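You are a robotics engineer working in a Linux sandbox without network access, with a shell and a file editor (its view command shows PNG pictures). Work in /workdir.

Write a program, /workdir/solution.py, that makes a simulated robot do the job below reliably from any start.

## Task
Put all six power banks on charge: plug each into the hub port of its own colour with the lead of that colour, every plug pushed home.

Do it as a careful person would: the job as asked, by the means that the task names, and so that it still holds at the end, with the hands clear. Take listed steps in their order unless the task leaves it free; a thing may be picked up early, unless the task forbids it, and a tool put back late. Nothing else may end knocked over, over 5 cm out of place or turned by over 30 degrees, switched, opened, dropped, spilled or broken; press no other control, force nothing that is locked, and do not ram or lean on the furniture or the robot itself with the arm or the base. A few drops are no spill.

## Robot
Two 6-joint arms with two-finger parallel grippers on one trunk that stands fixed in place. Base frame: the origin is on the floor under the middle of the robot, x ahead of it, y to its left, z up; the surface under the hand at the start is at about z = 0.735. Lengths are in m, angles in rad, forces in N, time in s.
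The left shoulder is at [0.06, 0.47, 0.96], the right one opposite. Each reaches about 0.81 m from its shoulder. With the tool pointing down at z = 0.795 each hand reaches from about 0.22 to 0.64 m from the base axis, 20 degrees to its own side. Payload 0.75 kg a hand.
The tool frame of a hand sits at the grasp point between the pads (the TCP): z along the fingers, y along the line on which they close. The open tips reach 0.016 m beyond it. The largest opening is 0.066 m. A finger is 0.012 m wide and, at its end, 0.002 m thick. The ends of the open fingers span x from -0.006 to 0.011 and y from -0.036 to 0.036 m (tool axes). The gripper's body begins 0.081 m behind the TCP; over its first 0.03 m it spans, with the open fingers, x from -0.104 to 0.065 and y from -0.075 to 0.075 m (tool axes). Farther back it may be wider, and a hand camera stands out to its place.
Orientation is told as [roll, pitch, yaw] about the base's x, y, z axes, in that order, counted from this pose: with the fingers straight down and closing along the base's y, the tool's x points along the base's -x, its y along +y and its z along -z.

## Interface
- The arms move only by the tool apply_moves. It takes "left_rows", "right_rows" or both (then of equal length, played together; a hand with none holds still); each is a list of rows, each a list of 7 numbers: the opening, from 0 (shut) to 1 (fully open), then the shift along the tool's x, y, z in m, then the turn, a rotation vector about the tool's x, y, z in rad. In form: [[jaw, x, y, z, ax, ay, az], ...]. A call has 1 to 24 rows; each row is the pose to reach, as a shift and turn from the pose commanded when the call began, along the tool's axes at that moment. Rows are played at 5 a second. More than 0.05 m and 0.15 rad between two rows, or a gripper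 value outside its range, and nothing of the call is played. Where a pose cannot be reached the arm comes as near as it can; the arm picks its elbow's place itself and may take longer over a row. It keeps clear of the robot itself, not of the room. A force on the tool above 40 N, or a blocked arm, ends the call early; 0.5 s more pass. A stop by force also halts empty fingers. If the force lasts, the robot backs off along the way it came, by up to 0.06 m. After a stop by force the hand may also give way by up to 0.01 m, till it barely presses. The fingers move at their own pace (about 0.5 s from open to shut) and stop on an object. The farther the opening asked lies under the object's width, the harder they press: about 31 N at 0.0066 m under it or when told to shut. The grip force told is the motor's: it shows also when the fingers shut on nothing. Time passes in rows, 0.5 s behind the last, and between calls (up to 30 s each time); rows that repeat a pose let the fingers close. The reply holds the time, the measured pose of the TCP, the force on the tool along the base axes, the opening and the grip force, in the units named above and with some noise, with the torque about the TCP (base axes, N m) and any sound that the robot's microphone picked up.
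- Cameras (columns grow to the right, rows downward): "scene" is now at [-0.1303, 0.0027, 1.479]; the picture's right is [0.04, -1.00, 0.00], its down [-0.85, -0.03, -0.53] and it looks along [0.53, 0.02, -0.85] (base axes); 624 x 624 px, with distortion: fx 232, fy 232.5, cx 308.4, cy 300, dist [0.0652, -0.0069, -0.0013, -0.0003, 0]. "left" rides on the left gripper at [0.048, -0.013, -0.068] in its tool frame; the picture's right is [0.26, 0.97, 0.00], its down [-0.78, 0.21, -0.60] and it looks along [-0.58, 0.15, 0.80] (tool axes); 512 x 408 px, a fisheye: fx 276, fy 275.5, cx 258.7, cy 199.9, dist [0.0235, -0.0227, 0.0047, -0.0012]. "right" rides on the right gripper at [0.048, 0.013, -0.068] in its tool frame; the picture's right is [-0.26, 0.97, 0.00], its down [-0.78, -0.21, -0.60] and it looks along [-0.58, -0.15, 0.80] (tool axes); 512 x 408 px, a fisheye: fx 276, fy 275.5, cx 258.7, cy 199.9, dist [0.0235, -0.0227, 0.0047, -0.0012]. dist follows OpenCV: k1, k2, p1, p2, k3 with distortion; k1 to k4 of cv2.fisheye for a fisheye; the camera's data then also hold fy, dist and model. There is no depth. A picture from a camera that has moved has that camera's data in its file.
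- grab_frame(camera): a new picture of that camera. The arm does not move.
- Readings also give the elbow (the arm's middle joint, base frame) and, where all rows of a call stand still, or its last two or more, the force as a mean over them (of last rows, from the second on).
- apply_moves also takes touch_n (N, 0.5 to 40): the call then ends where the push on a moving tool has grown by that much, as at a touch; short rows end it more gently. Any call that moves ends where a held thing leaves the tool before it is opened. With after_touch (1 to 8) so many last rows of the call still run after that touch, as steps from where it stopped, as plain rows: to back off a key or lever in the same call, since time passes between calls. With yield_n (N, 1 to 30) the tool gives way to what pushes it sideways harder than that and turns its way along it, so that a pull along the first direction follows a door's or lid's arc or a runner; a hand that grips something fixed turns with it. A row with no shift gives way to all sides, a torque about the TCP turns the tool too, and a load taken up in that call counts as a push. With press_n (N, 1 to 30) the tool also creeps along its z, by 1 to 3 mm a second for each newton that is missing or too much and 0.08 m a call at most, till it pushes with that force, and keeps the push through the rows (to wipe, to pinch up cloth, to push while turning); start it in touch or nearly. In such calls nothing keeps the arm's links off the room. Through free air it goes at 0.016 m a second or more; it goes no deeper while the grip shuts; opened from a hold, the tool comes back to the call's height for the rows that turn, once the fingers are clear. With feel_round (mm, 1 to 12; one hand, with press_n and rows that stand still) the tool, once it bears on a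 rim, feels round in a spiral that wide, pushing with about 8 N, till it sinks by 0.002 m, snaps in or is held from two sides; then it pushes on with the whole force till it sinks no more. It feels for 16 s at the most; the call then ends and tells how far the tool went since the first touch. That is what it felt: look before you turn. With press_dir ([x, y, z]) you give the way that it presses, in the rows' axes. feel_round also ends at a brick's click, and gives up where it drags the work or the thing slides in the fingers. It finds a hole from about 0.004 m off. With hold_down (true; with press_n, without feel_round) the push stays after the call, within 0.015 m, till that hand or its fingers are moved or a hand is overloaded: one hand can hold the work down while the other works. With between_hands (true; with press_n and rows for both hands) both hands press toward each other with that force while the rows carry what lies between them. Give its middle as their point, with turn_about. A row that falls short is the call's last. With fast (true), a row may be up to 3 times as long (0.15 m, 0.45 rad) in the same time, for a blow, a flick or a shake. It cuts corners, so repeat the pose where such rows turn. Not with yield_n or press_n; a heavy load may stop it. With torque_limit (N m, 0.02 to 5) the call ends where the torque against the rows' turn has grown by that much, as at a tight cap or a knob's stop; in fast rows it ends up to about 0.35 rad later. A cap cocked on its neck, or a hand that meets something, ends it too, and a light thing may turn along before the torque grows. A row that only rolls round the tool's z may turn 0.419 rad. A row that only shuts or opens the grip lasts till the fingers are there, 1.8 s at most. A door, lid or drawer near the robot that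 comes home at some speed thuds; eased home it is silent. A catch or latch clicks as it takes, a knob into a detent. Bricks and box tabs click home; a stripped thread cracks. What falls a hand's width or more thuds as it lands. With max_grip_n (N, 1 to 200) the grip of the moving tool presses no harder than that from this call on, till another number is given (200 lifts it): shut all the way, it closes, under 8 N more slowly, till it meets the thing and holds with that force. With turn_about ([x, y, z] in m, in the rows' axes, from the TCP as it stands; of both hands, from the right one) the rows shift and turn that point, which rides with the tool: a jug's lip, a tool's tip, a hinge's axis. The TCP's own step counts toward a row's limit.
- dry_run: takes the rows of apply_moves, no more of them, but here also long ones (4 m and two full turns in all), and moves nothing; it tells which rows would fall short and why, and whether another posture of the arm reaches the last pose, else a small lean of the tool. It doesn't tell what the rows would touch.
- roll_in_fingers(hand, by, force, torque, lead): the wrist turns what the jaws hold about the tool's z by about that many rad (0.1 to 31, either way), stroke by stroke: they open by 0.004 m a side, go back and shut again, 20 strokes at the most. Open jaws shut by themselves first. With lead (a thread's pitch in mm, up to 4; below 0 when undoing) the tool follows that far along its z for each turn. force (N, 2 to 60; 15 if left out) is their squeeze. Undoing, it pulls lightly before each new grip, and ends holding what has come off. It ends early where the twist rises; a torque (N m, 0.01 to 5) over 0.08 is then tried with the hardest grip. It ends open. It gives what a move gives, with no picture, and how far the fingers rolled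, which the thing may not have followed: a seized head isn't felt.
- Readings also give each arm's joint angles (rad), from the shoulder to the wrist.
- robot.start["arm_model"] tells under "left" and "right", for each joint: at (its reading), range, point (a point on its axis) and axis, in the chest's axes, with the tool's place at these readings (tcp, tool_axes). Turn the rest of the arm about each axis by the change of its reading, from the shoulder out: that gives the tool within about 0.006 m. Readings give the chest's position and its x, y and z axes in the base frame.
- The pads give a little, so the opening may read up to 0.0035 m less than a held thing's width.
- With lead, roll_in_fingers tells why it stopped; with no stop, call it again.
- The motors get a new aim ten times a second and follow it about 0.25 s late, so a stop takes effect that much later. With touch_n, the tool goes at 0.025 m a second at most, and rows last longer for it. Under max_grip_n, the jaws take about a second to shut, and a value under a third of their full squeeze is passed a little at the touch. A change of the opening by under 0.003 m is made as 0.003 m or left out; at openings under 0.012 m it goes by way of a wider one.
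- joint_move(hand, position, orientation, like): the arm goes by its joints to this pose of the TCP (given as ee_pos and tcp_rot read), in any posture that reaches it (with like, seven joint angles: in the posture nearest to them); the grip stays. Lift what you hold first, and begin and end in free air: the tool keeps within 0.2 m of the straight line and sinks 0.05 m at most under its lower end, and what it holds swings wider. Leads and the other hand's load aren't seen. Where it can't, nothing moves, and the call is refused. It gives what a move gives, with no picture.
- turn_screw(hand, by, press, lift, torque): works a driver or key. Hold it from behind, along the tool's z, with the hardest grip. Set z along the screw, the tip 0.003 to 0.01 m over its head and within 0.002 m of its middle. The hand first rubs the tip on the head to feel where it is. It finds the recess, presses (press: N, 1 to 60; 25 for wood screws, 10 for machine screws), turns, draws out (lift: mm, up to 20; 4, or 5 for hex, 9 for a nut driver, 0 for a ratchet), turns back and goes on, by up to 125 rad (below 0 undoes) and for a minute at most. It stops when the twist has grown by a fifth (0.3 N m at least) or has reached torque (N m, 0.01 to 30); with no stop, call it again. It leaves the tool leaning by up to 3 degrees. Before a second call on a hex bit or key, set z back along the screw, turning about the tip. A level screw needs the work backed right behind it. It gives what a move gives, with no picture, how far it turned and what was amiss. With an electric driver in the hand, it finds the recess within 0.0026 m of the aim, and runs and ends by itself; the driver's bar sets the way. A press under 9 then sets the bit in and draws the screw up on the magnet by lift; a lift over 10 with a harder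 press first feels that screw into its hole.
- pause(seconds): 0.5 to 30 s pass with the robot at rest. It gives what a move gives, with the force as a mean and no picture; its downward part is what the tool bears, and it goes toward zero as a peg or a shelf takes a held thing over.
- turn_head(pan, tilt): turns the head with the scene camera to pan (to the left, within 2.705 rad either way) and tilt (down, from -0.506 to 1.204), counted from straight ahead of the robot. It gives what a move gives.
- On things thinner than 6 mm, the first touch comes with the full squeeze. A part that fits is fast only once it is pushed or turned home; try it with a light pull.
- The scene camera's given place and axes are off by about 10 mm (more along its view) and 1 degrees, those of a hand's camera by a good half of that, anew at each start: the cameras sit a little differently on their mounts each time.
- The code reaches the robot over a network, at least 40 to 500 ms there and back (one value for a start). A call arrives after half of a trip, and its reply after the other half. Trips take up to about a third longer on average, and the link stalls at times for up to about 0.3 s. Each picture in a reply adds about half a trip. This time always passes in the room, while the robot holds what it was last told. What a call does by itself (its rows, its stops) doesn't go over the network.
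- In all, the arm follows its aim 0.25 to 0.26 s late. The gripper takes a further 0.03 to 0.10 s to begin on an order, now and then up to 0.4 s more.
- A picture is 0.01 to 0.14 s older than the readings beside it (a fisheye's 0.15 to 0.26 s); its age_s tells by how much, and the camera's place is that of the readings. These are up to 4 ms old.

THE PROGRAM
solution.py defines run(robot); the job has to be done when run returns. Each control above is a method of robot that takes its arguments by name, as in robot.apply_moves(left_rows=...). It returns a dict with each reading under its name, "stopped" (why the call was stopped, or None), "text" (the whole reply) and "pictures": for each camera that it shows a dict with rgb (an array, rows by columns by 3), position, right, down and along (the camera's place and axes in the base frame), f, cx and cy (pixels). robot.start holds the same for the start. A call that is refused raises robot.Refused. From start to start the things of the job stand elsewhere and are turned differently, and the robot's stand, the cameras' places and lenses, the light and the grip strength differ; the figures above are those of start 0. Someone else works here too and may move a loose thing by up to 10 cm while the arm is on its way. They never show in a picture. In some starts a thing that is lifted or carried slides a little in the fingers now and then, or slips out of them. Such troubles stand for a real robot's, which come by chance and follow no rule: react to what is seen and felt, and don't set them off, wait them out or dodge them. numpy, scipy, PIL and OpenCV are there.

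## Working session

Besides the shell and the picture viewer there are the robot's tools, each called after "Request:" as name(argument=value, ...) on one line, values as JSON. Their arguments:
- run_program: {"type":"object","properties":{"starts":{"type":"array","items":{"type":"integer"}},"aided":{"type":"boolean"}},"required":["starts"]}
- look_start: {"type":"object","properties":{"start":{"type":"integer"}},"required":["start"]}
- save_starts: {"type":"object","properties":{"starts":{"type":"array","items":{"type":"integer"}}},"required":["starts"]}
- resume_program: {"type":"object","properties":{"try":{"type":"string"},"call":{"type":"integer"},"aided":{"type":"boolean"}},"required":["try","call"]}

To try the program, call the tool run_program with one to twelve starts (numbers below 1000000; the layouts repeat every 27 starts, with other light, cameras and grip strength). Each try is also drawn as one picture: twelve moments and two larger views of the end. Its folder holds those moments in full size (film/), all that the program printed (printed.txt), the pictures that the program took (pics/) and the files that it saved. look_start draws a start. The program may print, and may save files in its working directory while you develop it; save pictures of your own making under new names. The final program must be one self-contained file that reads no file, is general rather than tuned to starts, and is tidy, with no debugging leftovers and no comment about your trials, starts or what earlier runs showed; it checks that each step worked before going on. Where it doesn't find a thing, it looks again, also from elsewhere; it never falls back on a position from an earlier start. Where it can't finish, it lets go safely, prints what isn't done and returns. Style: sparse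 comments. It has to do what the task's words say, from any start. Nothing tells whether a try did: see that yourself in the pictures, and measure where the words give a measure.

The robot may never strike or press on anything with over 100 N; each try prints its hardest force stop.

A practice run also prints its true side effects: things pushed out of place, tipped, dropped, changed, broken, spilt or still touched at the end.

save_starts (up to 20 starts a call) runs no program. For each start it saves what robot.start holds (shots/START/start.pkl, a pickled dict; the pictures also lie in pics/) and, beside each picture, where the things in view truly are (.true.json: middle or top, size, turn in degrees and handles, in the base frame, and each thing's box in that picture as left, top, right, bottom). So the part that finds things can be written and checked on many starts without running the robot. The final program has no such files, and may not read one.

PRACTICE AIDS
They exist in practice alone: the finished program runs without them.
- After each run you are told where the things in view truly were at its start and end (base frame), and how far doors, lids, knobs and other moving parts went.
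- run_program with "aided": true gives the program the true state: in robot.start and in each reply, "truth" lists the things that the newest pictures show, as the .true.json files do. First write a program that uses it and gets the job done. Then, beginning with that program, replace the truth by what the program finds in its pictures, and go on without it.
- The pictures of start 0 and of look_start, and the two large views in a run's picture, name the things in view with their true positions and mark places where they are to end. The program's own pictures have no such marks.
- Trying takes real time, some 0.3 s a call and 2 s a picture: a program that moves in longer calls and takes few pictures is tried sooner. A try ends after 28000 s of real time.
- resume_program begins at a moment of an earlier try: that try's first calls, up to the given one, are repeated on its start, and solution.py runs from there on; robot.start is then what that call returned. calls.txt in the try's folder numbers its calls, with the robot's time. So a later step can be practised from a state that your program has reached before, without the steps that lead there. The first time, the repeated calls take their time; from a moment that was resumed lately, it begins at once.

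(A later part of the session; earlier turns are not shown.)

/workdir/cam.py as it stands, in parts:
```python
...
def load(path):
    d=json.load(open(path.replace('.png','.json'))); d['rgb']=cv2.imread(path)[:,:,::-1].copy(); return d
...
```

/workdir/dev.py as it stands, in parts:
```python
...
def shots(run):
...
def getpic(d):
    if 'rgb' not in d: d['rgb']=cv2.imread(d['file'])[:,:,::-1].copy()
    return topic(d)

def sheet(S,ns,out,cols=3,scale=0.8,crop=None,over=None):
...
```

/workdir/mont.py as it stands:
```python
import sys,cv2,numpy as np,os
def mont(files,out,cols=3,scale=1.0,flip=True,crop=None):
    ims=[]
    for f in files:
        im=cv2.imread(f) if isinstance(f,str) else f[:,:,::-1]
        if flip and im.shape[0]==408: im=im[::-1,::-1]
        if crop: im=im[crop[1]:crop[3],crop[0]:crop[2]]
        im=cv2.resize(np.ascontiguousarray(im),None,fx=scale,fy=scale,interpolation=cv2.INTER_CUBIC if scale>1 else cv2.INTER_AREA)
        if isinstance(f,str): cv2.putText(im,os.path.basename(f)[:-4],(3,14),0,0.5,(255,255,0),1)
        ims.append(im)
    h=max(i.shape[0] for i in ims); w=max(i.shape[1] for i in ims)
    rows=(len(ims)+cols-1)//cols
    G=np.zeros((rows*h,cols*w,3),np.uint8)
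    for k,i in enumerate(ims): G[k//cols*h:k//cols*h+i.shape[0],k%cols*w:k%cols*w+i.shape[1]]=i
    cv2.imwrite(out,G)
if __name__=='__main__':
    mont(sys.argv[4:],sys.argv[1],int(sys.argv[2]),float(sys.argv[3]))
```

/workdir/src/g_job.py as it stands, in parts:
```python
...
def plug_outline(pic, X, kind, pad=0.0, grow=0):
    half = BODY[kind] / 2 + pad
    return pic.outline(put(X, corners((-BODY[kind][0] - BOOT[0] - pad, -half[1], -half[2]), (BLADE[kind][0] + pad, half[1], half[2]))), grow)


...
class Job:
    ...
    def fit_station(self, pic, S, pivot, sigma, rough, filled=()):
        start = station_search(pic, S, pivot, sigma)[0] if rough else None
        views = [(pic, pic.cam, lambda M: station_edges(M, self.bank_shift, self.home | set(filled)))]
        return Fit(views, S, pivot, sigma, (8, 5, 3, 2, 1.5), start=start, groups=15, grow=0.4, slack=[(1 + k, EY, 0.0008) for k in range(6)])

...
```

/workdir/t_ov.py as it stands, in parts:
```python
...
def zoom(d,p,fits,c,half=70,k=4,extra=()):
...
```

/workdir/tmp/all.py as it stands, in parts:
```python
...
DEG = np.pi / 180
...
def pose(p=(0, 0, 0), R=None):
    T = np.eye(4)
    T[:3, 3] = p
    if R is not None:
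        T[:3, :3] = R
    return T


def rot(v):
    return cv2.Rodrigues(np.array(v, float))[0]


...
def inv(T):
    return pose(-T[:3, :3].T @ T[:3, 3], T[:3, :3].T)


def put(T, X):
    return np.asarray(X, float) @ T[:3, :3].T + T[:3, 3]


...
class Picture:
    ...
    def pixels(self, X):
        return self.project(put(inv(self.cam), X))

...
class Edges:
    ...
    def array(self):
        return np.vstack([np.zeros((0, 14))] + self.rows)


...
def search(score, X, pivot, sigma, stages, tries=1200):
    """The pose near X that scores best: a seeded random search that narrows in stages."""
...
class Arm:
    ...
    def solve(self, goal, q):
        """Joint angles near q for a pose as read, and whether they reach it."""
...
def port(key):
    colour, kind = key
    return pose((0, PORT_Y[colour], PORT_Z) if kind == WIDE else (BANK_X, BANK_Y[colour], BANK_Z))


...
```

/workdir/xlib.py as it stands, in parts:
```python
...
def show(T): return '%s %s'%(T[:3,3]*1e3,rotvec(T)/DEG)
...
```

Request:
run_program(starts=[0,1,2,3])

```text
start 0: the program ran to its end; ended at 887 s after 656 calls; force stops 0; side effects: none; picture: runs/023_start0/film.png
truly, at the start (base frame, m): short red lead middle [0.46, 0.337, 0.737]; wide red plug middle [0.535, 0.378, 0.739], turned -75.0 degrees; narrow red plug middle [0.546, 0.34, 0.739], turned -75.0 degrees; short yellow lead middle [0.275, 0.21, 0.737]; wide yellow plug middle [0.348, 0.255, 0.739], turned -71.0 degrees; narrow yellow plug middle [0.361, 0.217, 0.739], turned -71.0 degrees; short green lead middle [0.428, 0.53, 0.737]; wide green plug middle [0.512, 0.513, 0.739], turned -115.0 degrees; narrow green plug middle [0.495, 0.477, 0.739], turned -115.0 degrees; short blue lead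 middle [0.455, -0.352, 0.738]; wide blue plug middle [0.515, -0.29, 0.74], turned -57.0 degrees; narrow blue plug middle [0.536, -0.324, 0.739], turned -59.0 degrees; short pink lead middle [0.508, -0.287, 0.737]; wide pink plug middle [0.591, -0.269, 0.739], turned -92.0 degrees; narrow pink plug middle [0.591, -0.309, 0.739], turned -91.0 degrees; short white lead middle [0.353, -0.184, 0.737]
truly, at the end (base frame, m): short red lead middle [0.386, 0.2, 0.782]; wide red plug middle [0.438, 0.234, 0.762], turned -97.0 degrees; narrow red plug middle [0.485, 0.198, 0.808], turned -98.0 degrees; short yellow lead middle [0.391, 0.135, 0.763]; wide yellow plug middle [0.431, 0.179, 0.763], turned -98.0 degrees; narrow yellow plug middle [0.477, 0.143, 0.808], turned -97.0 degrees; short green lead middle [0.37, 0.092, 0.777]; wide green plug middle [0.423, 0.123, 0.763], turned -98.0 degrees; narrow green plug middle [0.469, 0.088, 0.808], turned -98.0 degrees; short blue lead middle [0.334, -0.092, 0.744]; wide blue plug middle [0.386, 0.006, 0.745], turned -45.0 degrees; narrow blue plug middle [0.412, -0.18, 0.739], turned -133.0 degrees; short pink lead middle [0.359, -0.023, 0.768]; wide pink plug middle [0.407, 0.013, 0.763], turned -98.0 degrees; narrow pink plug middle [0.454, -0.022, 0.809], turned -98.0 degrees; short white lead middle [0.345, -0.072, 0.757]
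plug 0.35 [386.3   9.8] 45
[642]   saw narrow blue plug 0.48 [386.   10.1] 60
[644][646][648][650][652][654]did not find the wide blue plug; looking again
                                                                                                                                                                                                                                                                                                                                                                                                                                                                                                                                                                                                                                                                                                                                                                                                                                                                                                                                                                                                                                                                                                                                                                                                                                                                                                                                                                                                                                                                                                                                                                                                                                                                                                                                                                                                                                                                                                                                                                                                                                                                                                                                                                                                                                                                                                                                     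                                                       
RESULT 8 home; tries 18 missing bW bN wW wN

start 1: the program ran to its end; ended at 454 s after 366 calls; force stops 1, the hardest at 40 N; side effects: none; picture: runs/023_start1/film.png
truly, at the start (base frame, m): short red lead middle [0.455, 0.231, 0.737]; wide red plug middle [0.541, 0.234, 0.739], turned -102.0 degrees; narrow red plug middle [0.533, 0.194, 0.739], turned -102.0 degrees; short yellow lead middle [0.272, 0.06, 0.737]; wide yellow plug middle [0.341, 0.111, 0.739], turned -67.0 degrees; narrow yellow plug middle [0.357, 0.074, 0.739], turned -67.0 degrees; short green lead middle [0.407, 0.31, 0.737]; wide green plug middle [0.487, 0.343, 0.739], turned -82.0 degrees; narrow green plug middle [0.493, 0.303, 0.739], turned -82.0 degrees; short blue lead middle [0.467, -0.271, 0.737]; wide blue plug middle [0.55, -0.289, 0.739], turned -116.0 degrees; narrow blue plug middle [0.534, -0.325, 0.739], turned -116.0 degrees; short pink lead middle [0.496, -0.521, 0.737]; wide pink plug middle [0.561, -0.465, 0.739], turned -63.0 degrees; narrow pink plug middle [0.58, -0.501, 0.739], turned -63.0 degrees; short white lead middle [0.312, -0.116, 0.737]
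truly, at the end (base frame, m): short red lead middle [0.455, 0.231, 0.737]; wide red plug middle [0.541, 0.234, 0.739], turned -102.0 degrees; narrow red plug middle [0.533, 0.194, 0.739], turned -102.0 degrees; short yellow lead middle [0.421, 0.003, 0.772]; wide yellow plug middle [0.459, 0.049, 0.761], turned -83.0 degrees; narrow yellow plug middle [0.518, 0.025, 0.808], turned -85.0 degrees; short green lead middle [0.407, 0.31, 0.737]; wide green plug middle [0.487, 0.343, 0.739], turned -82.0 degrees; narrow green plug middle [0.493, 0.303, 0.739], turned -82.0 degrees; short blue lead middle [0.467, -0.271, 0.737]; wide blue plug middle [0.55, -0.289, 0.739], turned -116.0 degrees; narrow blue plug middle [0.534, -0.325, 0.739], turned -116.0 degrees; short pink lead middle [0.496, -0.521, 0.737]; wide pink plug middle [0.561, -0.465, 0.739], turned -63.0 degrees; narrow pink plug middle [0.58, -0.501, 0.739], turned -63.0 degrees; short white lead middle [0.392, -0.227, 0.758]
t at 40 N (the readings are from after the stop); the commanded pose is now the measured one']
the right hand was stopped; looking again
                                                                                                                                                                                                                                                                                                                                                                                                                                                                                                                                                                                                                                                                                                                                                                                                                                                                                                                                                                                                                                                                                                                                                                                                                                                                                                          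                                                                                                                                                                                                                                                                                                                                                                                                                                                                                                                                                                                                                                                                                                                                                                                                                                                                                                                                                                                                                                                                                  
RESULT 2 home; tries 14 missing rW rN yW gW gN bW bN pW pN wN

start 2: the program ran to its end; ended at 1593 s after 986 calls; force stops 0; side effects: none; picture: runs/023_start2/film.png
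truly, at the start (base frame, m): short red lead middle [0.353, 0.172, 0.737]; wide red plug middle [0.428, 0.212, 0.739], turned -76.0 degrees; narrow red plug middle [0.439, 0.174, 0.739], turned -76.0 degrees; short yellow lead middle [0.288, 0.146, 0.738]; wide yellow plug middle [0.368, 0.128, 0.74], turned -117.0 degrees; narrow yellow plug middle [0.359, 0.092, 0.739], turned -118.0 degrees; short green lead middle [0.356, 0.264, 0.737]; wide green plug middle [0.413, 0.328, 0.739], turned -55.0 degrees; narrow green plug middle [0.436, 0.295, 0.739], turned -55.0 degrees; short blue lead middle [0.389, -0.501, 0.737]; wide blue plug middle [0.474, -0.495, 0.739], turned -100.0 degrees; narrow blue plug middle [0.468, -0.534, 0.739], turned -100.0 degrees; short pink lead middle [0.272, -0.614, 0.737]; wide pink plug middle [0.349, -0.576, 0.739], turned -78.0 degrees; narrow pink plug middle [0.358, -0.615, 0.739], turned -78.0 degrees; short white lead middle [0.401, -0.407, 0.737]
truly, at the end (base frame, m): short red lead middle [0.325, -0.012, 0.762]; wide red plug middle [0.374, 0.024, 0.762], turned -92.0 degrees; narrow red plug middle [0.422, -0.009, 0.803], turned -91.0 degrees; short yellow lead middle [0.381, -0.117, 0.794]; wide yellow plug middle [0.342, -0.059, 0.745], turned 12.0 degrees; narrow yellow plug middle [0.418, -0.064, 0.809], turned -94.0 degrees; short green lead middle [0.314, -0.12, 0.774]; wide green plug middle [0.366, -0.087, 0.763], turned -95.0 degrees; narrow green plug middle [0.413, -0.12, 0.808], turned -94.0 degrees; short blue lead middle [0.314, -0.172, 0.762]; wide blue plug middle [0.361, -0.143, 0.763], turned -95.0 degrees; narrow blue plug middle [0.408, -0.175, 0.808], turned -95.0 degrees; short pink lead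 middle [0.303, -0.228, 0.783]; wide pink plug middle [0.356, -0.198, 0.763], turned -95.0 degrees; narrow pink plug middle [0.404, -0.231, 0.809], turned -95.0 degrees; short white lead middle [0.334, -0.228, 0.772]
12 0.24 [-6.8 -0.7 -0.3] [-0.2  0.5 -0.8]
[951][953][956][959][961][964][967][969][972][975][978][980][982][984]did not find the narrow red plug; looking again
                                                                                                                                                                                                                                                                                                                                                                                                                                                                                                                                                                                                                                                                                                                                                                                                                                                                                                                                                                                                                                                                                                                                                                                                                                                                                                                                                                                                                                                                                                                                                                                                                                                                                                                                                                                                                                                                                                                                                                                                                                                                                                       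                                                                                                                                                                                                                                                                                     
RESULT 10 home; tries 24 missing rN yW

start 3: the program ran to its end; ended at 848 s after 673 calls; force stops 0; side effects: none; picture: runs/023_start3/film.png
truly, at the start (base frame, m): short red lead middle [0.284, 0.246, 0.737]; wide red plug middle [0.367, 0.267, 0.739], turned -90.0 degrees; narrow red plug middle [0.368, 0.227, 0.739], turned -90.0 degrees; short yellow lead middle [0.354, 0.155, 0.737]; wide yellow plug middle [0.433, 0.188, 0.739], turned -81.0 degrees; narrow yellow plug middle [0.44, 0.148, 0.739], turned -81.0 degrees; short green lead middle [0.272, 0.315, 0.737]; wide green plug middle [0.341, 0.365, 0.739], turned -68.0 degrees; narrow green plug middle [0.357, 0.328, 0.739], turned -68.0 degrees; short blue lead middle [0.437, -0.429, 0.737]; wide blue plug middle [0.52, -0.413, 0.739], turned -93.0 degrees; narrow blue plug middle [0.519, -0.453, 0.739], turned -93.0 degrees; short pink lead middle [0.288, -0.473, 0.737]; wide pink plug middle [0.373, -0.476, 0.739], turned -106.0 degrees; narrow pink plug middle [0.363, -0.514, 0.739], turned -106.0 degrees; short white lead middle [0.242, -0.24, 0.737]
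truly, at the end (base frame, m): short red lead middle [0.375, 0.044, 0.775]; wide red plug middle [0.428, 0.075, 0.763], turned -101.0 degrees; narrow red plug middle [0.473, 0.038, 0.808], turned -100.0 degrees; short yellow lead middle [0.364, -0.01, 0.775]; wide yellow plug middle [0.418, 0.02, 0.763], turned -101.0 degrees; narrow yellow plug middle [0.463, -0.017, 0.808], turned -100.0 degrees; short green lead middle [0.35, -0.022, 0.762]; wide green plug middle [0.335, 0.102, 0.739], turned -1.0 degrees; narrow green plug middle [0.452, -0.072, 0.808], turned -101.0 degrees; short blue lead middle [0.293, -0.138, 0.745]; wide blue plug middle [0.392, -0.091, 0.761], turned -94.0 degrees; narrow blue plug middle [0.32, -0.252, 0.74], turned -153.0 degrees; short pink lead middle [0.288, -0.473, 0.737]; wide pink plug middle [0.373, -0.476, 0.739], turned -106.0 degrees; narrow pink plug middle [0.363, -0.514, 0.739], turned -106.0 degrees; short white lead middle [0.283, -0.177, 0.744]
1.8  197.7    4. ] [  0.    0.  100.6]
[669] mid 0.54 32 [327.9 116.9 731.5] [ 0.2 -0.2 89.1]
the wide green plug is not where it was; looking again
                                                                                                                                                                                                                                                                                                                                                                                                                                                                                                                                                                                                                                                                                                                                                                                                                                                                                                                                                                                                                                                                                                                                                                                                                                                                                         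                                                                                                                                                                                                                                                                                                                                                                                                                                                                                                                                                                                                                                                                                                                                                                                                                                                                                                                                                                                                                                                                                                   
RESULT 6 home; tries 19 missing gW bW bN pW pN wN
```

```bash
cd /workdir; ls runs | tail -4
```

```text
023_start0
023_start1
023_start2
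023_start3
```

```bash
cd /workdir; cat > summ.py <<'EOF'
import sys,re,glob
def summ(f,only=False):
    out=[]; line=''; al=0; pushes=[]; gl=0
    def flush():
        nonlocal line,al,pushes
        if al: line+=' al%d'%al; al=0
        if pushes: line+=' push<%s,%s>%s'%(pushes[-1][0],pushes[-1][1],'*' if any(p[2] for p in pushes) else ''); pushes=[]
    for l in open(f):
        calls=re.findall(r'\[(\d+)\]',l); t=re.sub(r'^(\[\d+\])+','',l).strip()
        if calls: n=calls[-1]
        if t.startswith('PLAN'):
            m=re.match(r'PLAN (\w+) (\w+) plug cost (\S+) (\w+) (\S+) (\w+) (dock|\S)',t); line+='[%s] %s%s c%s %s %s%s%s:'%(n,m[2][0],m[1][0].upper(),m[3],m[4][0],m[5],' T'*(m[6]=='True'),'' if m[7]=='dock' else ' RELAY')
        elif t.startswith(('mid','near','open')): line+=' '+t[0]+(t.split()[1][1:] if t.split()[1][0]=='0' else '1')
        elif re.match(r'al\d',t):
            if pushes: flush()
            al+=1
        elif t.startswith('push'):
            m=re.match(r'push (\S+) \[ *(\S+)',t); pushes.append((m[1],m[2],'snap' in t))
        elif t.startswith('seat'):
            flush(); m=re.search(r'p (\d+) (\S+) \[ *(\S+)',t); line+=' seat(%s,%s,%s)'%(m[1],m[2],m[3])
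        elif t.startswith(('HOME','STEP')):
            flush(); w=t.split(); out.append(line+' '+w[0]+' '+w[2][0]+w[1][0].upper()); line=''
        elif 'looking again' in t or 'Traceback' in t or 'Error' in t or t.startswith('NOTE'):
            flush(); out.append(line+' !! [%s] '%n+t.replace('; looking again','')); line=''
        elif t.startswith('SHORT'): flush(); line+=' '+t[:70]
        elif t.startswith('RESULT'): out.append(t)
        if 'SLID' in t: line+=' SLID'
    for l in out:
        if not only or not re.search(r'^\[\d+\] \w\w c\S+ \w \S+: m\S+ n\S+ o\S+ al\d push<[^>]*>\* seat\([^)]*\) HOME',l): print(l)
if __name__=='__main__':
    only='-q' in sys.argv
    for a in sys.argv[1:]:
        for d in sorted(glob.glob('runs/'+a+('*' if '_' not in a else ''))): print('==',d[5:]); summ(d+'/printed.txt',only)
EOF
python3 summ.py 023
```

```text
== 023_start0
[41] yN c0.00 l 0.45: m1 n1 o.96 al3 push<19.0,8.8>* seat(50,1.00,0.7) HOME yN
[81] yW c0.12 l 0.25: m.99 n1 o.93 al4 push<19.0,9.2>* seat(62,0.97,0.3) HOME yW
[126] wW c0.00 r 0.45: m.92 n.82 o.82 !! [140] could not make out the port
[147] rN c0.61 l 0.0: m1 n1 o1 al4 push<13.0,0.7> SLID al7 push<17.0,10.5>* seat(54,1.00,-0.5) HOME rN
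[215] rW c0.25 l 0.25: m.96 n.99 o.86 al5 push<19.0,12.4>* seat(63,1.00,0.6) HOME rW
 seat(15,0.23,-5.9) seat(12,0.18,-7.2)[266] wW c0.00 r 0.45: m.78 n.85 o.67 al5 push<21.0,6.1> seat(57,0.85,-5.8) STEP wW
 seat(58,0.89,-5.6) seat(48,0.74,-5.8) m.74 n.74 o.70 SLID push<13.0,0.3> seat(59,0.88,-6.2) STEP wW
[335] wN c0.00 r 0.45: m.90 n.80 o.87 al2 push<21.0,6.6> seat(33,0.63,-4.8) STEP wN
 seat(39,0.74,-11.8) !! [375] could not make out the port
 seat(54,0.83,-6.1) seat(55,0.85,-6.) m.85 n.68 o.66 SLID push<13.0,0.5> seat(22,0.32,-1.4) seat(19,0.29,-6.1) seat(25,0.37,-6.) STEP wW
[414] wW c0.00 r 0.45: m.30 !! [416] the wide white plug is not where it was
 seat(32,0.60,-10.7) !! [422] could not make out the port
[427] gN c0.12 l 0.25: m.98 n1 o.91 al2 push<21.0,10.2>* seat(50,0.98,0.3) HOME gN
[473] gW c0.03 l 0.45: m.85 n.78 o.86 al4 push<21.0,12.>* seat(62,1.00,0.7) HOME gW
[519] pW c0.13 r 0.45: m.99 n.83 o.73 al2 push<21.0,11.>* seat(62,1.00,0.) HOME pW
[568] pN c1.03 r 0.0 RELAY: m.98 n.95 o.71 STEP pN
[584] pN c0.04 r 0.55: m.91 n.81 o.67 al4 push<21.0,8.3>* seat(47,0.96,0.7) HOME pN
 !! [654] did not find the wide blue plug
RESULT 8 home; tries 18 missing bW bN wW wN
== 023_start1
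[44] wW c0.01 r 0.45: m.85 n.77 o.79 al2 push<19.0,9.6>* seat(63,0.89,-0.1) HOME wW
[84] wN c0.13 r 0.35: m.90 n.89 o.88 !! [94] the narrow white plug slipped out of the fingers
[107] wN c1.18 r 0.45: m.62 n.12 !! [112] lost sight of the narrow white plug
[122] wN c0.24 r 0.35: m.21 !! [124] the narrow white plug is not where it was
[134] wN c0.12 r 0.25: m.13 !! [136] the narrow white plug is not where it was
[146] wN c0.44 r 0.35: m.12 !! [148] the narrow white plug is not where it was
[153] yN c0.44 l 0.65: m1 n.82 o.82 al2 push<19.0,8.2>* seat(36,0.80,1.3) HOME yN
[190] yW c0.21 l 0.45: m.92 n.77 o.72 al2 push<21.0,6.3> seat(59,0.98,-4.8) STEP yW
 seat(62,0.98,-4.9) seat(63,1.00,-4.9) m1 n.90 o.80 push<13.0,-0.1> seat(59,0.98,-5.9) STEP yW
 seat(63,1.00,-5.7) seat(61,0.97,-5.5) m.97 n.80 o.65 SLID push<13.0,0.2> seat(57,0.95,-5.2) STEP yW
 seat(63,0.98,-5.7) seat(60,0.97,-5.6) m.97 n.82 o.71 push<13.0,0.2> seat(54,0.92,-6.) STEP yW
 seat(63,1.00,-6.3) seat(35,0.57,-1.9) m.57 n.83 o.56 push<13.0,0.1> seat(49,0.83,-1.9) STEP yW
 seat(63,1.00,-6.5) seat(34,0.56,-1.7) m.56 n.81 o.71 push<13.0,0.5> seat(39,0.66,-2.6) STEP yW
[357] wN c0.11 r 0.35: m.77 SHORT ['stops so far: 1, the hardest at 40 N', 'stopped in row 2 (righ !! [359] the right hand was stopped
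RESULT 2 home; tries 14 missing rW rN yW gW gN bW bN pW pN wN
== 023_start2
[43] yN c0.48 l 0.35 RELAY: m1 n.88 o.84 STEP yN
[63] yN c0.03 r 0.35: m.98 n.84 o.74 SLID al4 push<19.0,8.4>* seat(47,0.94,1.1) HOME yN
[108] yW c0.03 r 0.35: m.91 n.88 o.79 al5 push<21.0,8.> seat(62,1.00,-4.5) STEP yW
 seat(63,1.00,-4.6) seat(62,1.00,-4.5) m1 n.85 o.78 push<13.0,0.6> seat(61,1.00,-4.3) STEP yW
 seat(62,1.00,-4.6) seat(62,1.00,-4.7) m1 n.85 o.82 push<13.0,0.8> seat(59,1.00,-4.4) STEP yW
 seat(62,1.00,-4.6) seat(62,1.00,-4.7) m1 n.83 o.82 push<13.0,0.7> seat(59,1.00,-4.4) STEP yW
 seat(59,0.97,-4.8) seat(62,1.00,-4.7) m1 n.87 o.78 push<13.0,0.3> seat(58,0.98,-3.4) STEP yW
 seat(61,1.00,-4.) seat(62,1.00,-3.9) m1 n.72 o.74 push<13.0,0.3> seat(59,1.00,-2.7) STEP yW
[282] wW c1.04 r 0.0: m.87 n.80 o.79 SLID al3 push<17.0,9.5>* seat(50,0.76,-0.2) HOME wW
[332] wN c0.54 r 0.12: m.86 n.79 o.84 SLID SLID al8 push<13.0,6.8>* seat(41,0.69,0.8) HOME wN
[379] rN c0.03 l 0.45: m.90 n.85 o.88 al4 push<21.0,4.5> al5 push<21.0,5.5> seat(47,0.94,-3.9) STEP rN
 seat(50,0.98,-3.8) seat(47,0.94,-3.9) m.94 n.81 o.63 push<21.0,6.3> seat(42,0.88,-3.8) STEP rN
 seat(46,0.92,-4.1) seat(46,0.92,-3.8) m.92 n.83 o.57 push<13.0,-0.3> seat(39,0.81,-8.7) STEP rN
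[503] bW c0.28 r 0.25: m.99 n1 o.75 al2 push<19.0,12.>* seat(62,0.97,0.4) HOME bW
[549] bN c0.33 r 0.25: m.95 n.85 o.83 al6 push<19.0,8.8>* seat(52,1.00,0.7) HOME bN
[594] gN c2.54 l 0.35 RELAY: m.94 n.97 o.85 STEP gN
[616] gN c0.00 r 0.45: m.86 n.65 o.76 SLID al3 push<21.0,9.3>* seat(32,0.67,0.7) HOME gN
[662] gW c0.12 r 0.25: m.90 n.79 o.77 al5 push<21.0,18.9>* seat(60,0.97,0.9) HOME gW
[709] pW c0.36 r 0.45: m.94 n.83 o.84 SLID al5 push<19.0,11.1>* seat(59,0.97,0.2) HOME pW
[762] pN c0.92 r 0.12: m.92 n.88 o.76 al2 push<19.0,9.9>* seat(50,0.96,-0.2) HOME pN
[813] rW c0.00 l 0.45: m.99 n.79 o.72 al4 push<13.0,0.9> al4 push<19.0,21.6> seat(57,0.97,-1.9) STEP rW
 seat(63,1.00,-2.4) seat(62,1.00,-2.5) m1 n.80 o.72 push<13.0,1.1> seat(59,1.00,-1.) HOME rW
 seat(6,0.12,-9.1) seat(0,0.00,0.)[904] rN c0.00 r 0.45: m1 n.92 o.81 al2 push<21.0,14.5> seat(36,0.75,-6.) STEP rN
 seat(11,0.22,-6.4) seat(12,0.24,-6.8) !! [984] did not find the narrow red plug
RESULT 10 home; tries 24 missing rN yW
== 023_start3
[40] wW c0.00 r 0.45: m.92 n.85 o.84 al3 push<21.0,5.3> seat(46,0.70,-0.6) HOME wW
[80] wN c0.00 r 0.45: m.89 n.81 o.87 !! [96] could not make out the port
 seat(7,0.12,-4.1) seat(8,0.14,-5.3)[108] wN c0.00 r 0.45: m.86 n.86 o.86 !! [123] could not make out the port
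 seat(6,0.11,-4.1) seat(7,0.12,-5.6)[137] wN c0.00 r 0.45: m.91 n.89 o.80 al1 !! [155] could not make out the port
 seat(6,0.11,-3.9) seat(8,0.14,-5.3)[168] wN c0.00 r 0.45: m.75 n.25 !! [172] lost sight of the narrow white plug
[176] wN c0.00 r 0.45: m.90 n.89 o.88 !! [190] could not make out the port
 seat(8,0.14,-3.8) seat(9,0.16,2.9)[203] wN c0.00 r 0.45: m.90 n.91 o.86 SLID !! [218] could not make out the port
[228] yN c0.12 l 0.65: m1 n.93 o1 SLID al3 push<17.0,1.5> al5 push<21.0,7.7>* seat(30,0.68,0.7) HOME yN
[298] yW c0.00 l 0.45: m.95 n.89 o.76 al2 push<19.0,9.5>* seat(59,1.00,0.5) HOME yW
[336] rN c0.13 l 0.55: m1 n.93 o.98 al2 push<21.0,8.2>* seat(36,0.78,0.6) HOME rN
[374] rW c0.00 l 0.45: m.95 n.86 o.81 al5 push<19.0,10.3>* seat(58,0.98,0.3) HOME rW
[422] bW c0.20 r 0.25: m.99 n.94 o.73 al3 push<21.0,5.3> seat(40,0.63,-5.2) STEP bW
 seat(43,0.68,-4.9) seat(59,0.92,-5.) m.92 n.76 o.67 push<13.0,0.1> seat(16,0.26,-8.4) seat(13,0.20,-5.7) seat(12,0.19,-7.) STEP bW
[494] bW c0.00 r 0.45: m.98 n.75 o.75 al2 push<21.0,6.3> seat(33,0.54,-6.) seat(46,0.72,-5.) STEP bW
 seat(43,0.67,-5.2) seat(49,0.78,-5.) m.78 n.69 o.64 push<13.0,0.3> seat(58,0.95,-5.9) STEP bW
 seat(51,0.80,-5.5) seat(59,0.92,-5.8) m.92 n.77 o.63 push<13.0,0.4> seat(53,0.87,-5.8) STEP bW
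 seat(47,0.73,-5.8) seat(63,0.98,-5.8) m.98 n.76 o.74 push<21.0,3.9> seat(12,0.19,-5.2) seat(12,0.18,-5.1) seat(14,0.22,-5.4) STEP bW
[618] gN c1.76 l 0.65: m1 n.89 o.88 al4 push<19.0,8.6>* seat(32,0.74,-0.3) HOME gN
[666] gW c0.13 r 0.55: m.54 !! [669] the wide green plug is not where it was
RESULT 6 home; tries 19 missing gW bW bN pW pN wN
```

```bash
cd /workdir; grep -A14 "al4 " runs/023_start2/printed.txt | grep -E "push|al4|end" | sed -n '1,13p' | cut -c1-170; echo; grep -B13 -A2 "gone\|push 21.0 \[18.9\|push 19.0 \[21.6" runs/023_start2/printed.txt | cut -c1-170
cat > an11.py <<'EOF'
from dev import *
import re
rows=[]
for d in sorted(glob.glob('runs/023_*')):
    P={p['n']:p for p in pickle.load(open(d+'/plays.pkl','rb'))}
    n=0; seq=[]
    for l in open(d+'/printed.txt'):
        c=re.findall(r'\[(\d+)\]',l)
        if c:
            n=int(c[-1])
            if len(seq)>5: rows.append(seq)
            seq=[]
        if l.strip().startswith('push'):
            n+=1; p=P[n]; p['nom']=float(l.split()[1]); p['snap']='snap' in l; seq.append(p)
print(len(rows))
X=[];Y=[]
for s in rows:
    s=s[1:]
    lag=-np.array([p['lag'] for p in s]); F=np.array([p['force'] for p in s]); M=np.array([p['torque'] for p in s])
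    tau=np.array([-(p['J'].T@np.r_[p['force'],p['torque']]) for p in s])
    X.append(lag-lag.mean(0)); Y.append(tau-tau.mean(0))
X=np.vstack(X);Y=np.vstack(Y)
print('K',[(round(X[:,j]@Y[:,j]/(X[:,j]@X[:,j])),round(np.corrcoef(X[:,j],Y[:,j])[0,1],2)) for j in range(6)])
print('multi\n',np.linalg.lstsq(X,Y,rcond=None)[0].T.round(0))
EOF
python3 an11.py
```

```text
[135]  al4   p 47 0.94 s 139 0.97 hold [-21.1  -0.5  22.9] 19.8 tip [-0.4 -0.2 -1. ] [-0.1 -0.1 -0.1]
   push 1.5 [ 1.7 -0.9 -0. ] [0.4 0. ] F [-2.  -2.7 -0.9]
   push 1.5 [ 1.7 -1.1 -0. ] [0.8 0. ] F [-5.3 -9.4 -0.8]
   push 4.0 [ 1.9 -1.   0.1] [ 1.2 -0.1] F [ -7.1 -10.   -1.5]
   push 6.5 [ 2.7 -0.8  0.1] [ 1.5 -0.2] F [-7.1 -6.4 -0.7]
   push 9.0 [ 4.3 -0.1 -0.1] [ 1.5 -0.1] F [-10.  -10.   -0.1]
   push 9.0 [ 4.4  0.  -0.1] [ 1.5 -0.1] F [-9.3 -7.8 -0.5]
   push 11.0 [ 4.6  0.  -0.2] [1.5 0.1] F [-12.2 -10.3   1.1]
   push 13.0 [ 4.7 -0.2 -0.2] [1.6 0.3] F [-12.9  -8.6   0.4]
   push 15.0 [ 6.1 -0.3 -0.1] [1.8 0.4] F [-12.1  -4.8  -0.8]
   push 15.0 [ 6.3 -0.3 -0.2] [1.9 0.6] F [-14.6  -8.5   0.6]
   push 17.0 [ 6.6 -0.4 -0.1] [2.1 0.7] F [-16.5 -11.9  -1.1]
   push 19.0 [ 6.7 -0.6 -0. ] [2.3 0.8] F [-19.3 -15.   -1.5]

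[688]  al4   p 43 0.83 s 99 0.88 hold [-18.2  -0.5  20.5] 21.1 tip [ 0.9  0.7 -1.1] [0.  1.9 0.1]
   push 1.5 [ 2.5 -0.2  0.3] [ 0.1 -0.3] F [-4.8 -7.7  2.3]
   push 1.5 [ 2.6 -0.3 -0.8] [0.2 0.5] F [-4.9 -6.1  3.1]
   push 4.0 [ 3.1  0.1 -0.8] [0.2 1.3] F [-7.7 -6.6  3.5]
   push 6.5 [ 3.7 -0.3 -0.7] [0.3 2. ] F [-9.5 -7.1  2. ]
   push 9.0 [ 4.2 -0.6 -0.6] [0.5 2.6] F [-10.8  -6.8  -0.4]
   push 11.0 [ 4.4 -0.8 -0.6] [0.8 3.2] F [-13.7  -9.7  -1.2]
   push 13.0 [ 5.  -1.  -0.7] [1.2 3.8] F [-13.7  -6.5  -1.7]
   push 15.0 [ 6.2 -1.1 -0.7] [1.7 4.5] F [-17.1 -13.9  -2.3]
   push 15.0 [ 6.5 -1.1 -0.7] [2.1 5.2] F [-16.8 -11.2  -1.4]
   push 17.0 [ 7.4 -1.  -0.5] [2.5 5.6] F [-17.4  -8.2  -0.9]
   push 19.0 [ 7.7 -0.9 -0.4] [2.9 6.1] F [-18.6 -10.6  -2.5]
   push 21.0 [12.  -0.8  0.8] [3.  5.3] F [-18.1  -9.4  -4.6] heard: snap
   push 21.0 [18.9  3.2  3.9] [1.7 1.4] F [-15.9  -8.1  -6.1]
[706]  seat s 218 0.95 p 60 0.97 [ 0.9 -0.  -0.8] [0.3 2.9 1.2]
HOME wide green plug 706
--
[850]  al1   p 47 0.92 s 39 1.00 hold [-17.4   0.4  23.5] 26.4 tip [ 0.4  1.6 -1. ] [ 0.2 -0.7 -0.3]
[852]  al2   p 48 0.96 s 40 1.00 hold [-17.3   0.3  23.5] 27.0 tip [-1.7 -0.5  0.4] [ 0.   0.5 -0. ]
[854]  al3   p 44 0.90 s 41 1.00 hold [-17.3   0.3  23.7] 27.5 tip [ 0.2  0.3 -0.6] [ 0.1  0.6 -0. ]
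   push 1.5 [ 0.7 -0.1 -0.1] [0.  0.1] F [-4.8  7.2  2.4]
   push 4.0 [ 1.9 -0.8 -0.3] [0.4 0.4] F [-5.1  3.9  2.5]
   push 4.0 [ 1.9 -0.8 -0.4] [0.7 0.8] F [-8.7 11.   2.8]
   push 6.5 [ 2.3 -0.2 -0.3] [0.8 1.2] F [-10.   10.    2.5]
   push 9.0 [ 2.8 -0.2 -0.2] [0.8 1.4] F [-11.    8.9   0.2]
   push 11.0 [ 3.4 -0.  -0.1] [0.9 1.5] F [-14.2  13.6   0.7]
   push 13.0 [ 3.5 -0.1 -0.1] [0.9 1.6] F [-15.3  12.3   1.6]
   push 15.0 [7.  1.  0.3] [0.5 1.3] F [-13.    7.4  -1.1]
   push 15.0 [7.2 0.9 0.2] [0.1 1.1] F [-18.2  15.1   2.7]
   push 17.0 [ 8.   0.9 -0.2] [-0.2  1.3] F [-18.1  13.3   1.6]
   push 19.0 [21.6  5.8  1.1] [-2.5  0.2] F [-14.2  12.4  -1.7]
[867]  end   p 36 0.73 s 53 0.96 hold [-17.    0.4  23.8] 27.8 tip [10.1 -0.3 -2.2] [-0.5  1.6  2.3]
[871]  seat s 109 0.97 p 57 0.97 [-1.9 -0.1 -0.6] [-0.1  0.7  3.6]
57
K [(70, np.float64(0.97)), (238, np.float64(0.73)), (223, np.float64(0.69)), (58, np.float64(0.92)), (124, np.float64(0.61)), (7, np.float64(0.4))]
multi
 [[ 61.  -9.  -3.  26. -11.  19.]
 [ 10. 171. 109. -38.  18. -64.]
 [ 26.  69. 192. -67. 149. -93.]
 [ 17.  20.   8.  18.  -4.   9.]
 [ 12. -12.  73. -44. 115. -36.]
 [ -3.   3.  -3.   9.  -3.  11.]]
```

```bash
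cd /workdir; cat > an12.py <<'EOF'
from dev import *
import re
K=np.array([72,240,225,58,124,10.])
np.set_printoptions(precision=1)
for d in sorted(glob.glob('runs/%s_*'%sys.argv[1])):
    P={p['n']:p for p in pickle.load(open(d+'/plays.pkl','rb'))}; SH={s['n']:s for s in pickle.load(open(d+'/shots.pkl','rb'))}
    n=0; seq=[]; key=''
    for l in open(d+'/printed.txt'):
        c=re.findall(r'\[(\d+)\]',l)
        if c:
            if len(seq)>6 and seq[-1]['nom']>16:
                R=SH[n0]['S'][:3,:3]; base=P[n0-1]; k=[i for i,p in enumerate(seq) if p['snap']]; k=k[0] if k else len(seq)-1
                p=seq[k]; lag=-(np.array(p['lag'])-base['lag']); 
                # lag at the moment before the jump: command of this step against the place of the step before
                lag=lag+(p['q']-seq[k-1]['q'])
                W=np.linalg.solve(p['J'].T,K*lag)
                print(d[-6:],key,p['hand'][0],'*' if p['snap'] else ' ','nom %2.0f'%p['nom'],'F',W[:3]@R,'M',W[3:]@R*10,'read',-(np.mean([seq[k-1]['force'],seq[k-2]['force']],0)-base['force'])@R,'gone',[round(s['gone'],1) for s in seq[k-1:k+2]])
            n=n0=int(c[-1]); seq=[]
        m=re.search(r'PLAN (\w+) (\w+)',l)
        if m: key=m[2][0]+m[1][0].upper()
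        if l.strip().startswith('push'):
            n+=1; p=P[n]; p['nom']=float(l.split()[1]); p['snap']='snap' in l; p['gone']=float(re.search(r'\[ *(\S+)',l)[1]); seq.append(p)
EOF
python3 an12.py 023 | sort -k2.2,2.2 -k4,4
```

```text
start3 bW r   nom 21 F [13.5 -2.7  1.7] M [11.  -9.9  6.2] read [14.3  5.5  1.3] gone [3.5, 3.9]
start3 bW r   nom 21 F [16.1  4.6 -2.2] M [-0.4 -4.8  0.5] read [13.6  2.3 -0.2] gone [5.1, 5.3]
start3 bW r   nom 21 F [17.4 12.6  2.3] M [-22.8  -1.2 -12.2] read [14.   5.9  3.6] gone [5.9, 6.3]
start2 bN r * nom 19 F [11.1 -2.5  1.4] M [ 13.7 -19.3   2.4] read [13.   1.   2.2] gone [5.1, 8.5, 8.8]
start2 bW r * nom 19 F [ 8.1 -7.5  2. ] M [ 17.7 -29.6   3.5] read [12.8  0.7  2.4] gone [7.2, 11.6, 12.0]
start0 gN l * nom 21 F [14.2  0.8 -0.2] M [ -2.6 -17.6   0.5] read [17.5 -3.6  2. ] gone [6.7, 9.7, 10.2]
start0 gW l * nom 21 F [15.9 -3.8  0.2] M [  7.4 -16.1   4.2] read [14.1 -2.8  2.3] gone [7.7, 11.6, 12.0]
start2 gN r * nom 21 F [15.   1.7 -0.7] M [ -2.8 -13.9  -1.5] read [13.6  2.5  1.3] gone [5.1, 8.9, 9.3]
start2 gW r * nom 21 F [13.4 -0.7  4.6] M [ 14.6 -15.    5.6] read [14.4  2.1  4.3] gone [7.7, 12.0, 18.9]
start3 gN l * nom 19 F [-22.1  57.2  -2.8] M [-97.8 -68.2 -97.3] read [11.6  1.  -2.2] gone [4.3, 8.1, 8.6]
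start0 pN r * nom 21 F [10.6 -9.6 -5.3] M [ 17.8 -16.1   9.5] read [11.3 -8.2 -6.3] gone [4.7, 8.1, 8.3]
start0 pW r * nom 21 F [14.4  1.2  3.1] M [ 7.2 -9.9  3.7] read [10.3 -5.5  4. ] gone [5.9, 10.9, 11.0]
start2 pN r * nom 19 F [10.5 -3.3 -4. ] M [ 10.  -24.4   0.8] read [12.7  0.2  0.6] gone [5.3, 9.3, 9.9]
start2 pW r * nom 19 F [13.8  3.9 -3.8] M [ -1.3 -25.5  -1. ] read [14.8  3.8 -0.7] gone [5.5, 9.6, 11.1]
start2 rN l   nom 21 F [ 6.4 16.4 -3.5] M [-34.  -32.3 -11.1] read [11.1  4.2 -1. ] gone [5.0, 5.5]
start2 rN l   nom 21 F [15.2 -0.1  0.7] M [-0.9 -4.2 -0.1] read [ 8.  12.7  0.5] gone [4.4, 4.5]
start2 rN r   nom 21 F [14.1 -3.  -0.6] M [10.9  0.2  5.9] read [14.5  1.1  0.9] gone [13.4, 14.5]
start2 rN r   nom 21 F [21.2 12.5  0.3] M [-25.3  12.3 -12. ] read [14.2 -0.6  1.8] gone [6.1, 6.3]
start2 rW l   nom 19 F [ 18.4 -12.5   0.8] M [26.7  2.2 12.2] read [13.1 -3.9  0.2] gone [8.0, 21.6]
start0 rN l * nom 17 F [ 8.1  1.2 -2. ] M [ -8.5 -24.7   1.6] read [15.9 -2.4  0.3] gone [5.2, 8.3, 10.5]
start0 rW l * nom 19 F [25.2 -4.5 -1.7] M [ 0.5 27.1 -1.7] read [14.2 -0.5  2.6] gone [8.9, 12.1, 12.4]
start3 rN l * nom 21 F [ 23.8 -10.3  -0.7] M [16.2 13.2 11. ] read [11.2  1.2 -0.2] gone [4.8, 7.9, 8.2]
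start3 rW l * nom 19 F [ 6.8  5.6 -6.1] M [-25.6 -43.4 -12.1] read [13.4 -3.3 -4.5] gone [6.0, 10.1, 10.3]
start0 wN r   nom 21 F [14.6 -0.  -0.3] M [ 5.9 -7.4  1.9] read [14.3  2.   0.2] gone [6.4, 6.6]
start0 wW r   nom 21 F [16.1  5.5  0. ] M [-0.1 -5.9  1.2] read [11.5 -1.   0.6] gone [5.8, 6.1]
start3 wW r   nom 21 F [13.3 -0.5 -2.9] M [  1.6 -24.8   0.1] read [13.4  1.6 -0.8] gone [4.8, 5.3]
start1 wW r * nom 19 F [14.6  1.2 -1.5] M [-0.6 -8.4 -1.5] read [11.4 -0.3 -0.3] gone [5.3, 8.6, 9.6]
start2 wW r * nom 17 F [ 9.3 -1.8 -4.4] M [ 10.2 -22.4  -0.3] read [13.5  1.9  1. ] gone [4.8, 9.3, 9.5]
start1 yW l   nom 21 F [19.1 -8.7  7. ] M [15.8  3.5  7. ] read [11.8  1.3  6.4] gone [5.5, 6.3]
start2 yW r   nom 21 F [17.6  8.4  0.4] M [-9.9  2.2 -2.9] read [14.6  4.3  2.8] gone [7.8, 8.0]
start3 yN l   nom 17 F [9.6 2.5 0.7] M [ -2.8 -16.1  -1.1] read [8.8 4.  1. ] gone [1.6, 1.5]
start0 yN l * nom 19 F [ 4.5  7.5 -2.1] M [-19.7 -41.5  -7.3] read [13.4  0.2  1.4] gone [5.6, 8.4, 8.8]
start0 yW l * nom 19 F [11.7  0.9 -0.3] M [-19.1 -15.9  -4.8] read [13.1 -2.3  0.6] gone [5.5, 9.1, 9.2]
start1 yN l * nom 19 F [-12.   42.7   0. ] M [-74.5 -57.4 -59.6] read [12.8  0.   2.5] gone [4.3, 7.5, 8.2]
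start2 yN r * nom 19 F [  7.4 -10.2   0.7] M [ 25.9 -23.7   7.2] read [13.6  2.2  0. ] gone [5.3, 8.3, 8.4]
start3 yN l * nom 21 F [18.7 -6.2 -3.1] M [ 3.6 -5.9  3.9] read [12.7 -0.1 -2.7] gone [4.5, 7.4, 7.7]
start3 yW l * nom 19 F [16.2 -4.3 -1.8] M [-6.8 -4.  -5.4] read [16.5 -6.6 -0.6] gone [5.2, 8.4, 9.5]
```

```bash
cd /workdir; grep -B4 "could not make" runs/023_start3/printed.txt | head -5 | cut -c1-150;  grep -B3 "could not make" runs/023_start0/printed.txt | head -4 | cut -c1-150; grep -B5 "slipped" runs/023_start1/printed.txt | cut -c1-150; python3 -c "
from dev import *
a=shots('023_start3'); b=shots('023_start0'); c=shots('023_start1'); e=shots('023_start2')
S={96:a[96],140:b[140],**{n:c[n] for n in c if n in(92,109)},669:a[669],642:b[642]}
print([(n,d['tag']) for n,d in c.items() if 84<n<125])
sheet(S,list(S),'tmp/a.png',3,0.9)"
```

```text
 carried [-2.9 -3.9  2.7] 0.0109
[92]  entry p 21 0.78 s 81 1.00 hold [-15.3   0.1  24.6] 28.1 tip [-88.1  -3.5   4.3] [-0.7 -0.8 -0.2]
[94]  down  p 24 0.89 s 52 1.00 hold [-15.2   0.1  24.4] 27.8 tip [-19.9  -0.2   0.7] [-0.2 -0.6 -0.8]
[96]s 11 1.00
could not make out the port; looking again
 carried [ -3.7 -10.1   1.6] 0.0148
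[138]  entry p 47 0.76 s 147 0.99 hold [-19.6  -0.2  23.2] 22.4 tip [-30.5  -0.9  51. ] [-0.4 -4.6  0.3]
[140]s 22 0.48
could not make out the port; looking again
PLAN narrow white plug cost 0.13 right 0.35 False dock from [ -13.  -144.8    4. ] [ 0.   0.  16.5]
[86] mid 0.90 47 [ 481.3 -177.1  737.9] [-0.7  1.1 20.2]
[89] near 0.89 55 [ 482.6 -176.   737.5] [-0.   1.6 18.9] 0.7
 down [-3.6  7.3  6.3] [-18.4  -6.9  25.6]
[94] open 0.88 37 [-14.6  -9.9  26.9] [   3.7 -158.4   -0.4] width 0.0107 32.2
the narrow white plug slipped out of the fingers; looking again
[(86, 'mid'), (89, 'near'), (94, 'open'), (101, 'glance'), (103, 'glance'), (105, 'glance'), (107, 'glance'), (109, 'mid'), (112, 'near'), (116, 'glance'), (118, 'glance'), (120, 'glance'), (122, 'glance'), (124, 'mid')]
```

View /workdir/tmp/a.png

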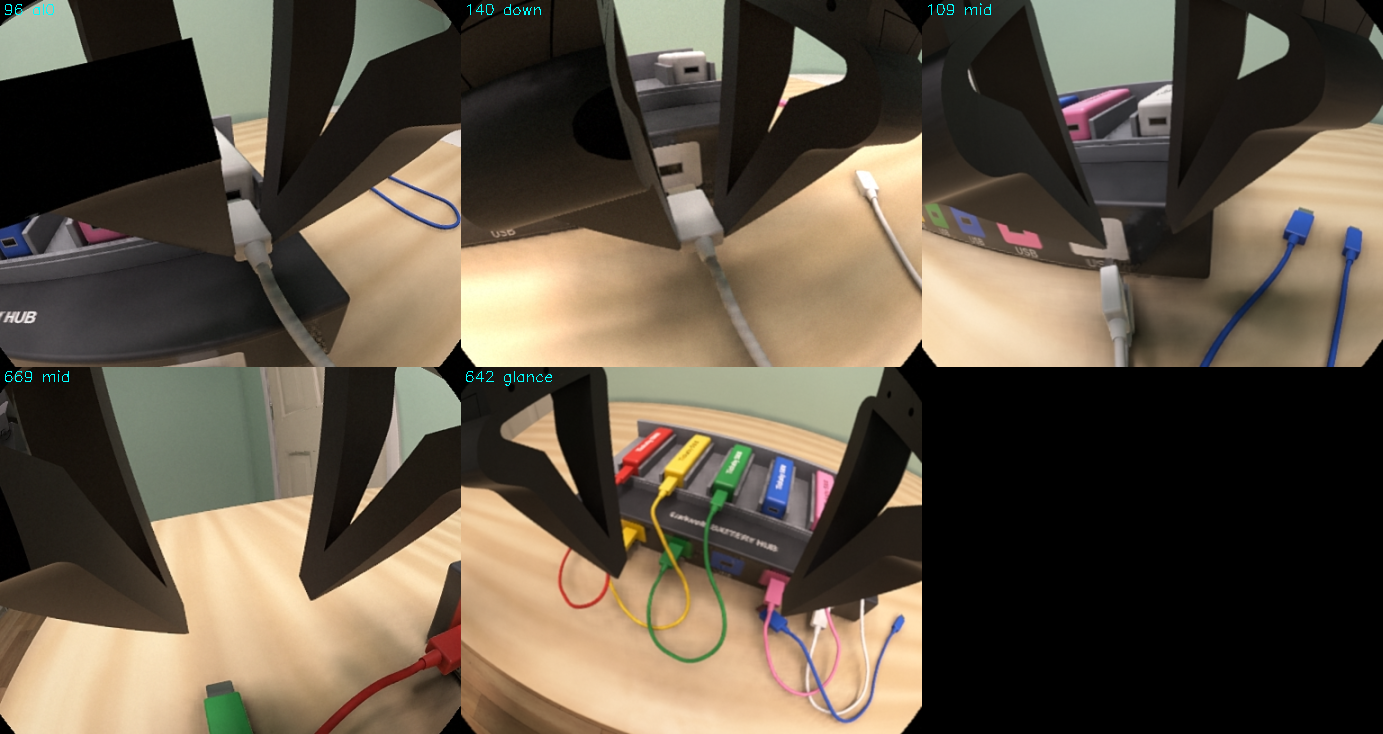

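```bash
cd /workdir; cat > t_ov5.py <<'EOF'
from t_ov import *
job=Job.__new__(Job); job.home=set(); job.bank_shift=np.zeros(6)
ims=[]
for run,n,key,h in (('023_start0',140,(5,0),((-19.6,0,23.2),22.4)),('023_start3',96,(5,1),((-15.2,0,24.4),27.8)),('023_start0',375,(5,1),None)):
    d=shots(run)[n]; p=getpic(d); S=d['S']; job.home=d['home']
    if h: p.hidden|=plug_outline(p,d['tool']@pose(np.array(h[0])*1e-3,rot((0,(h[1]-180)*DEG,0))),key[1],grow=1)
    f=job.fit_station(p,S,S@port(key),np.r_[[0.008]*3,[0.015]*3],True); print(f.count,f.share,show(inv(S)@f.pose))
    ims.append(zoom(d,p,[f],p.pixels(put(S@port(key),(0,0,0)))+(-10,-5),115,2))
mont(ims,'tmp/a.png',3,1,flip=False)
EOF
python3 t_ov5.py
```

```text
43 0.8431372549019608 [-3.969 -1.363  1.34 ] [-0.045 -0.21  -0.607]
4 0.4 [ 0.771  6.14  -1.409] [ 0.081 -0.038 -0.077]
24 0.3076923076923077 [ 9.826 -0.947 -2.089] [-0.159  0.286 -0.136]
```

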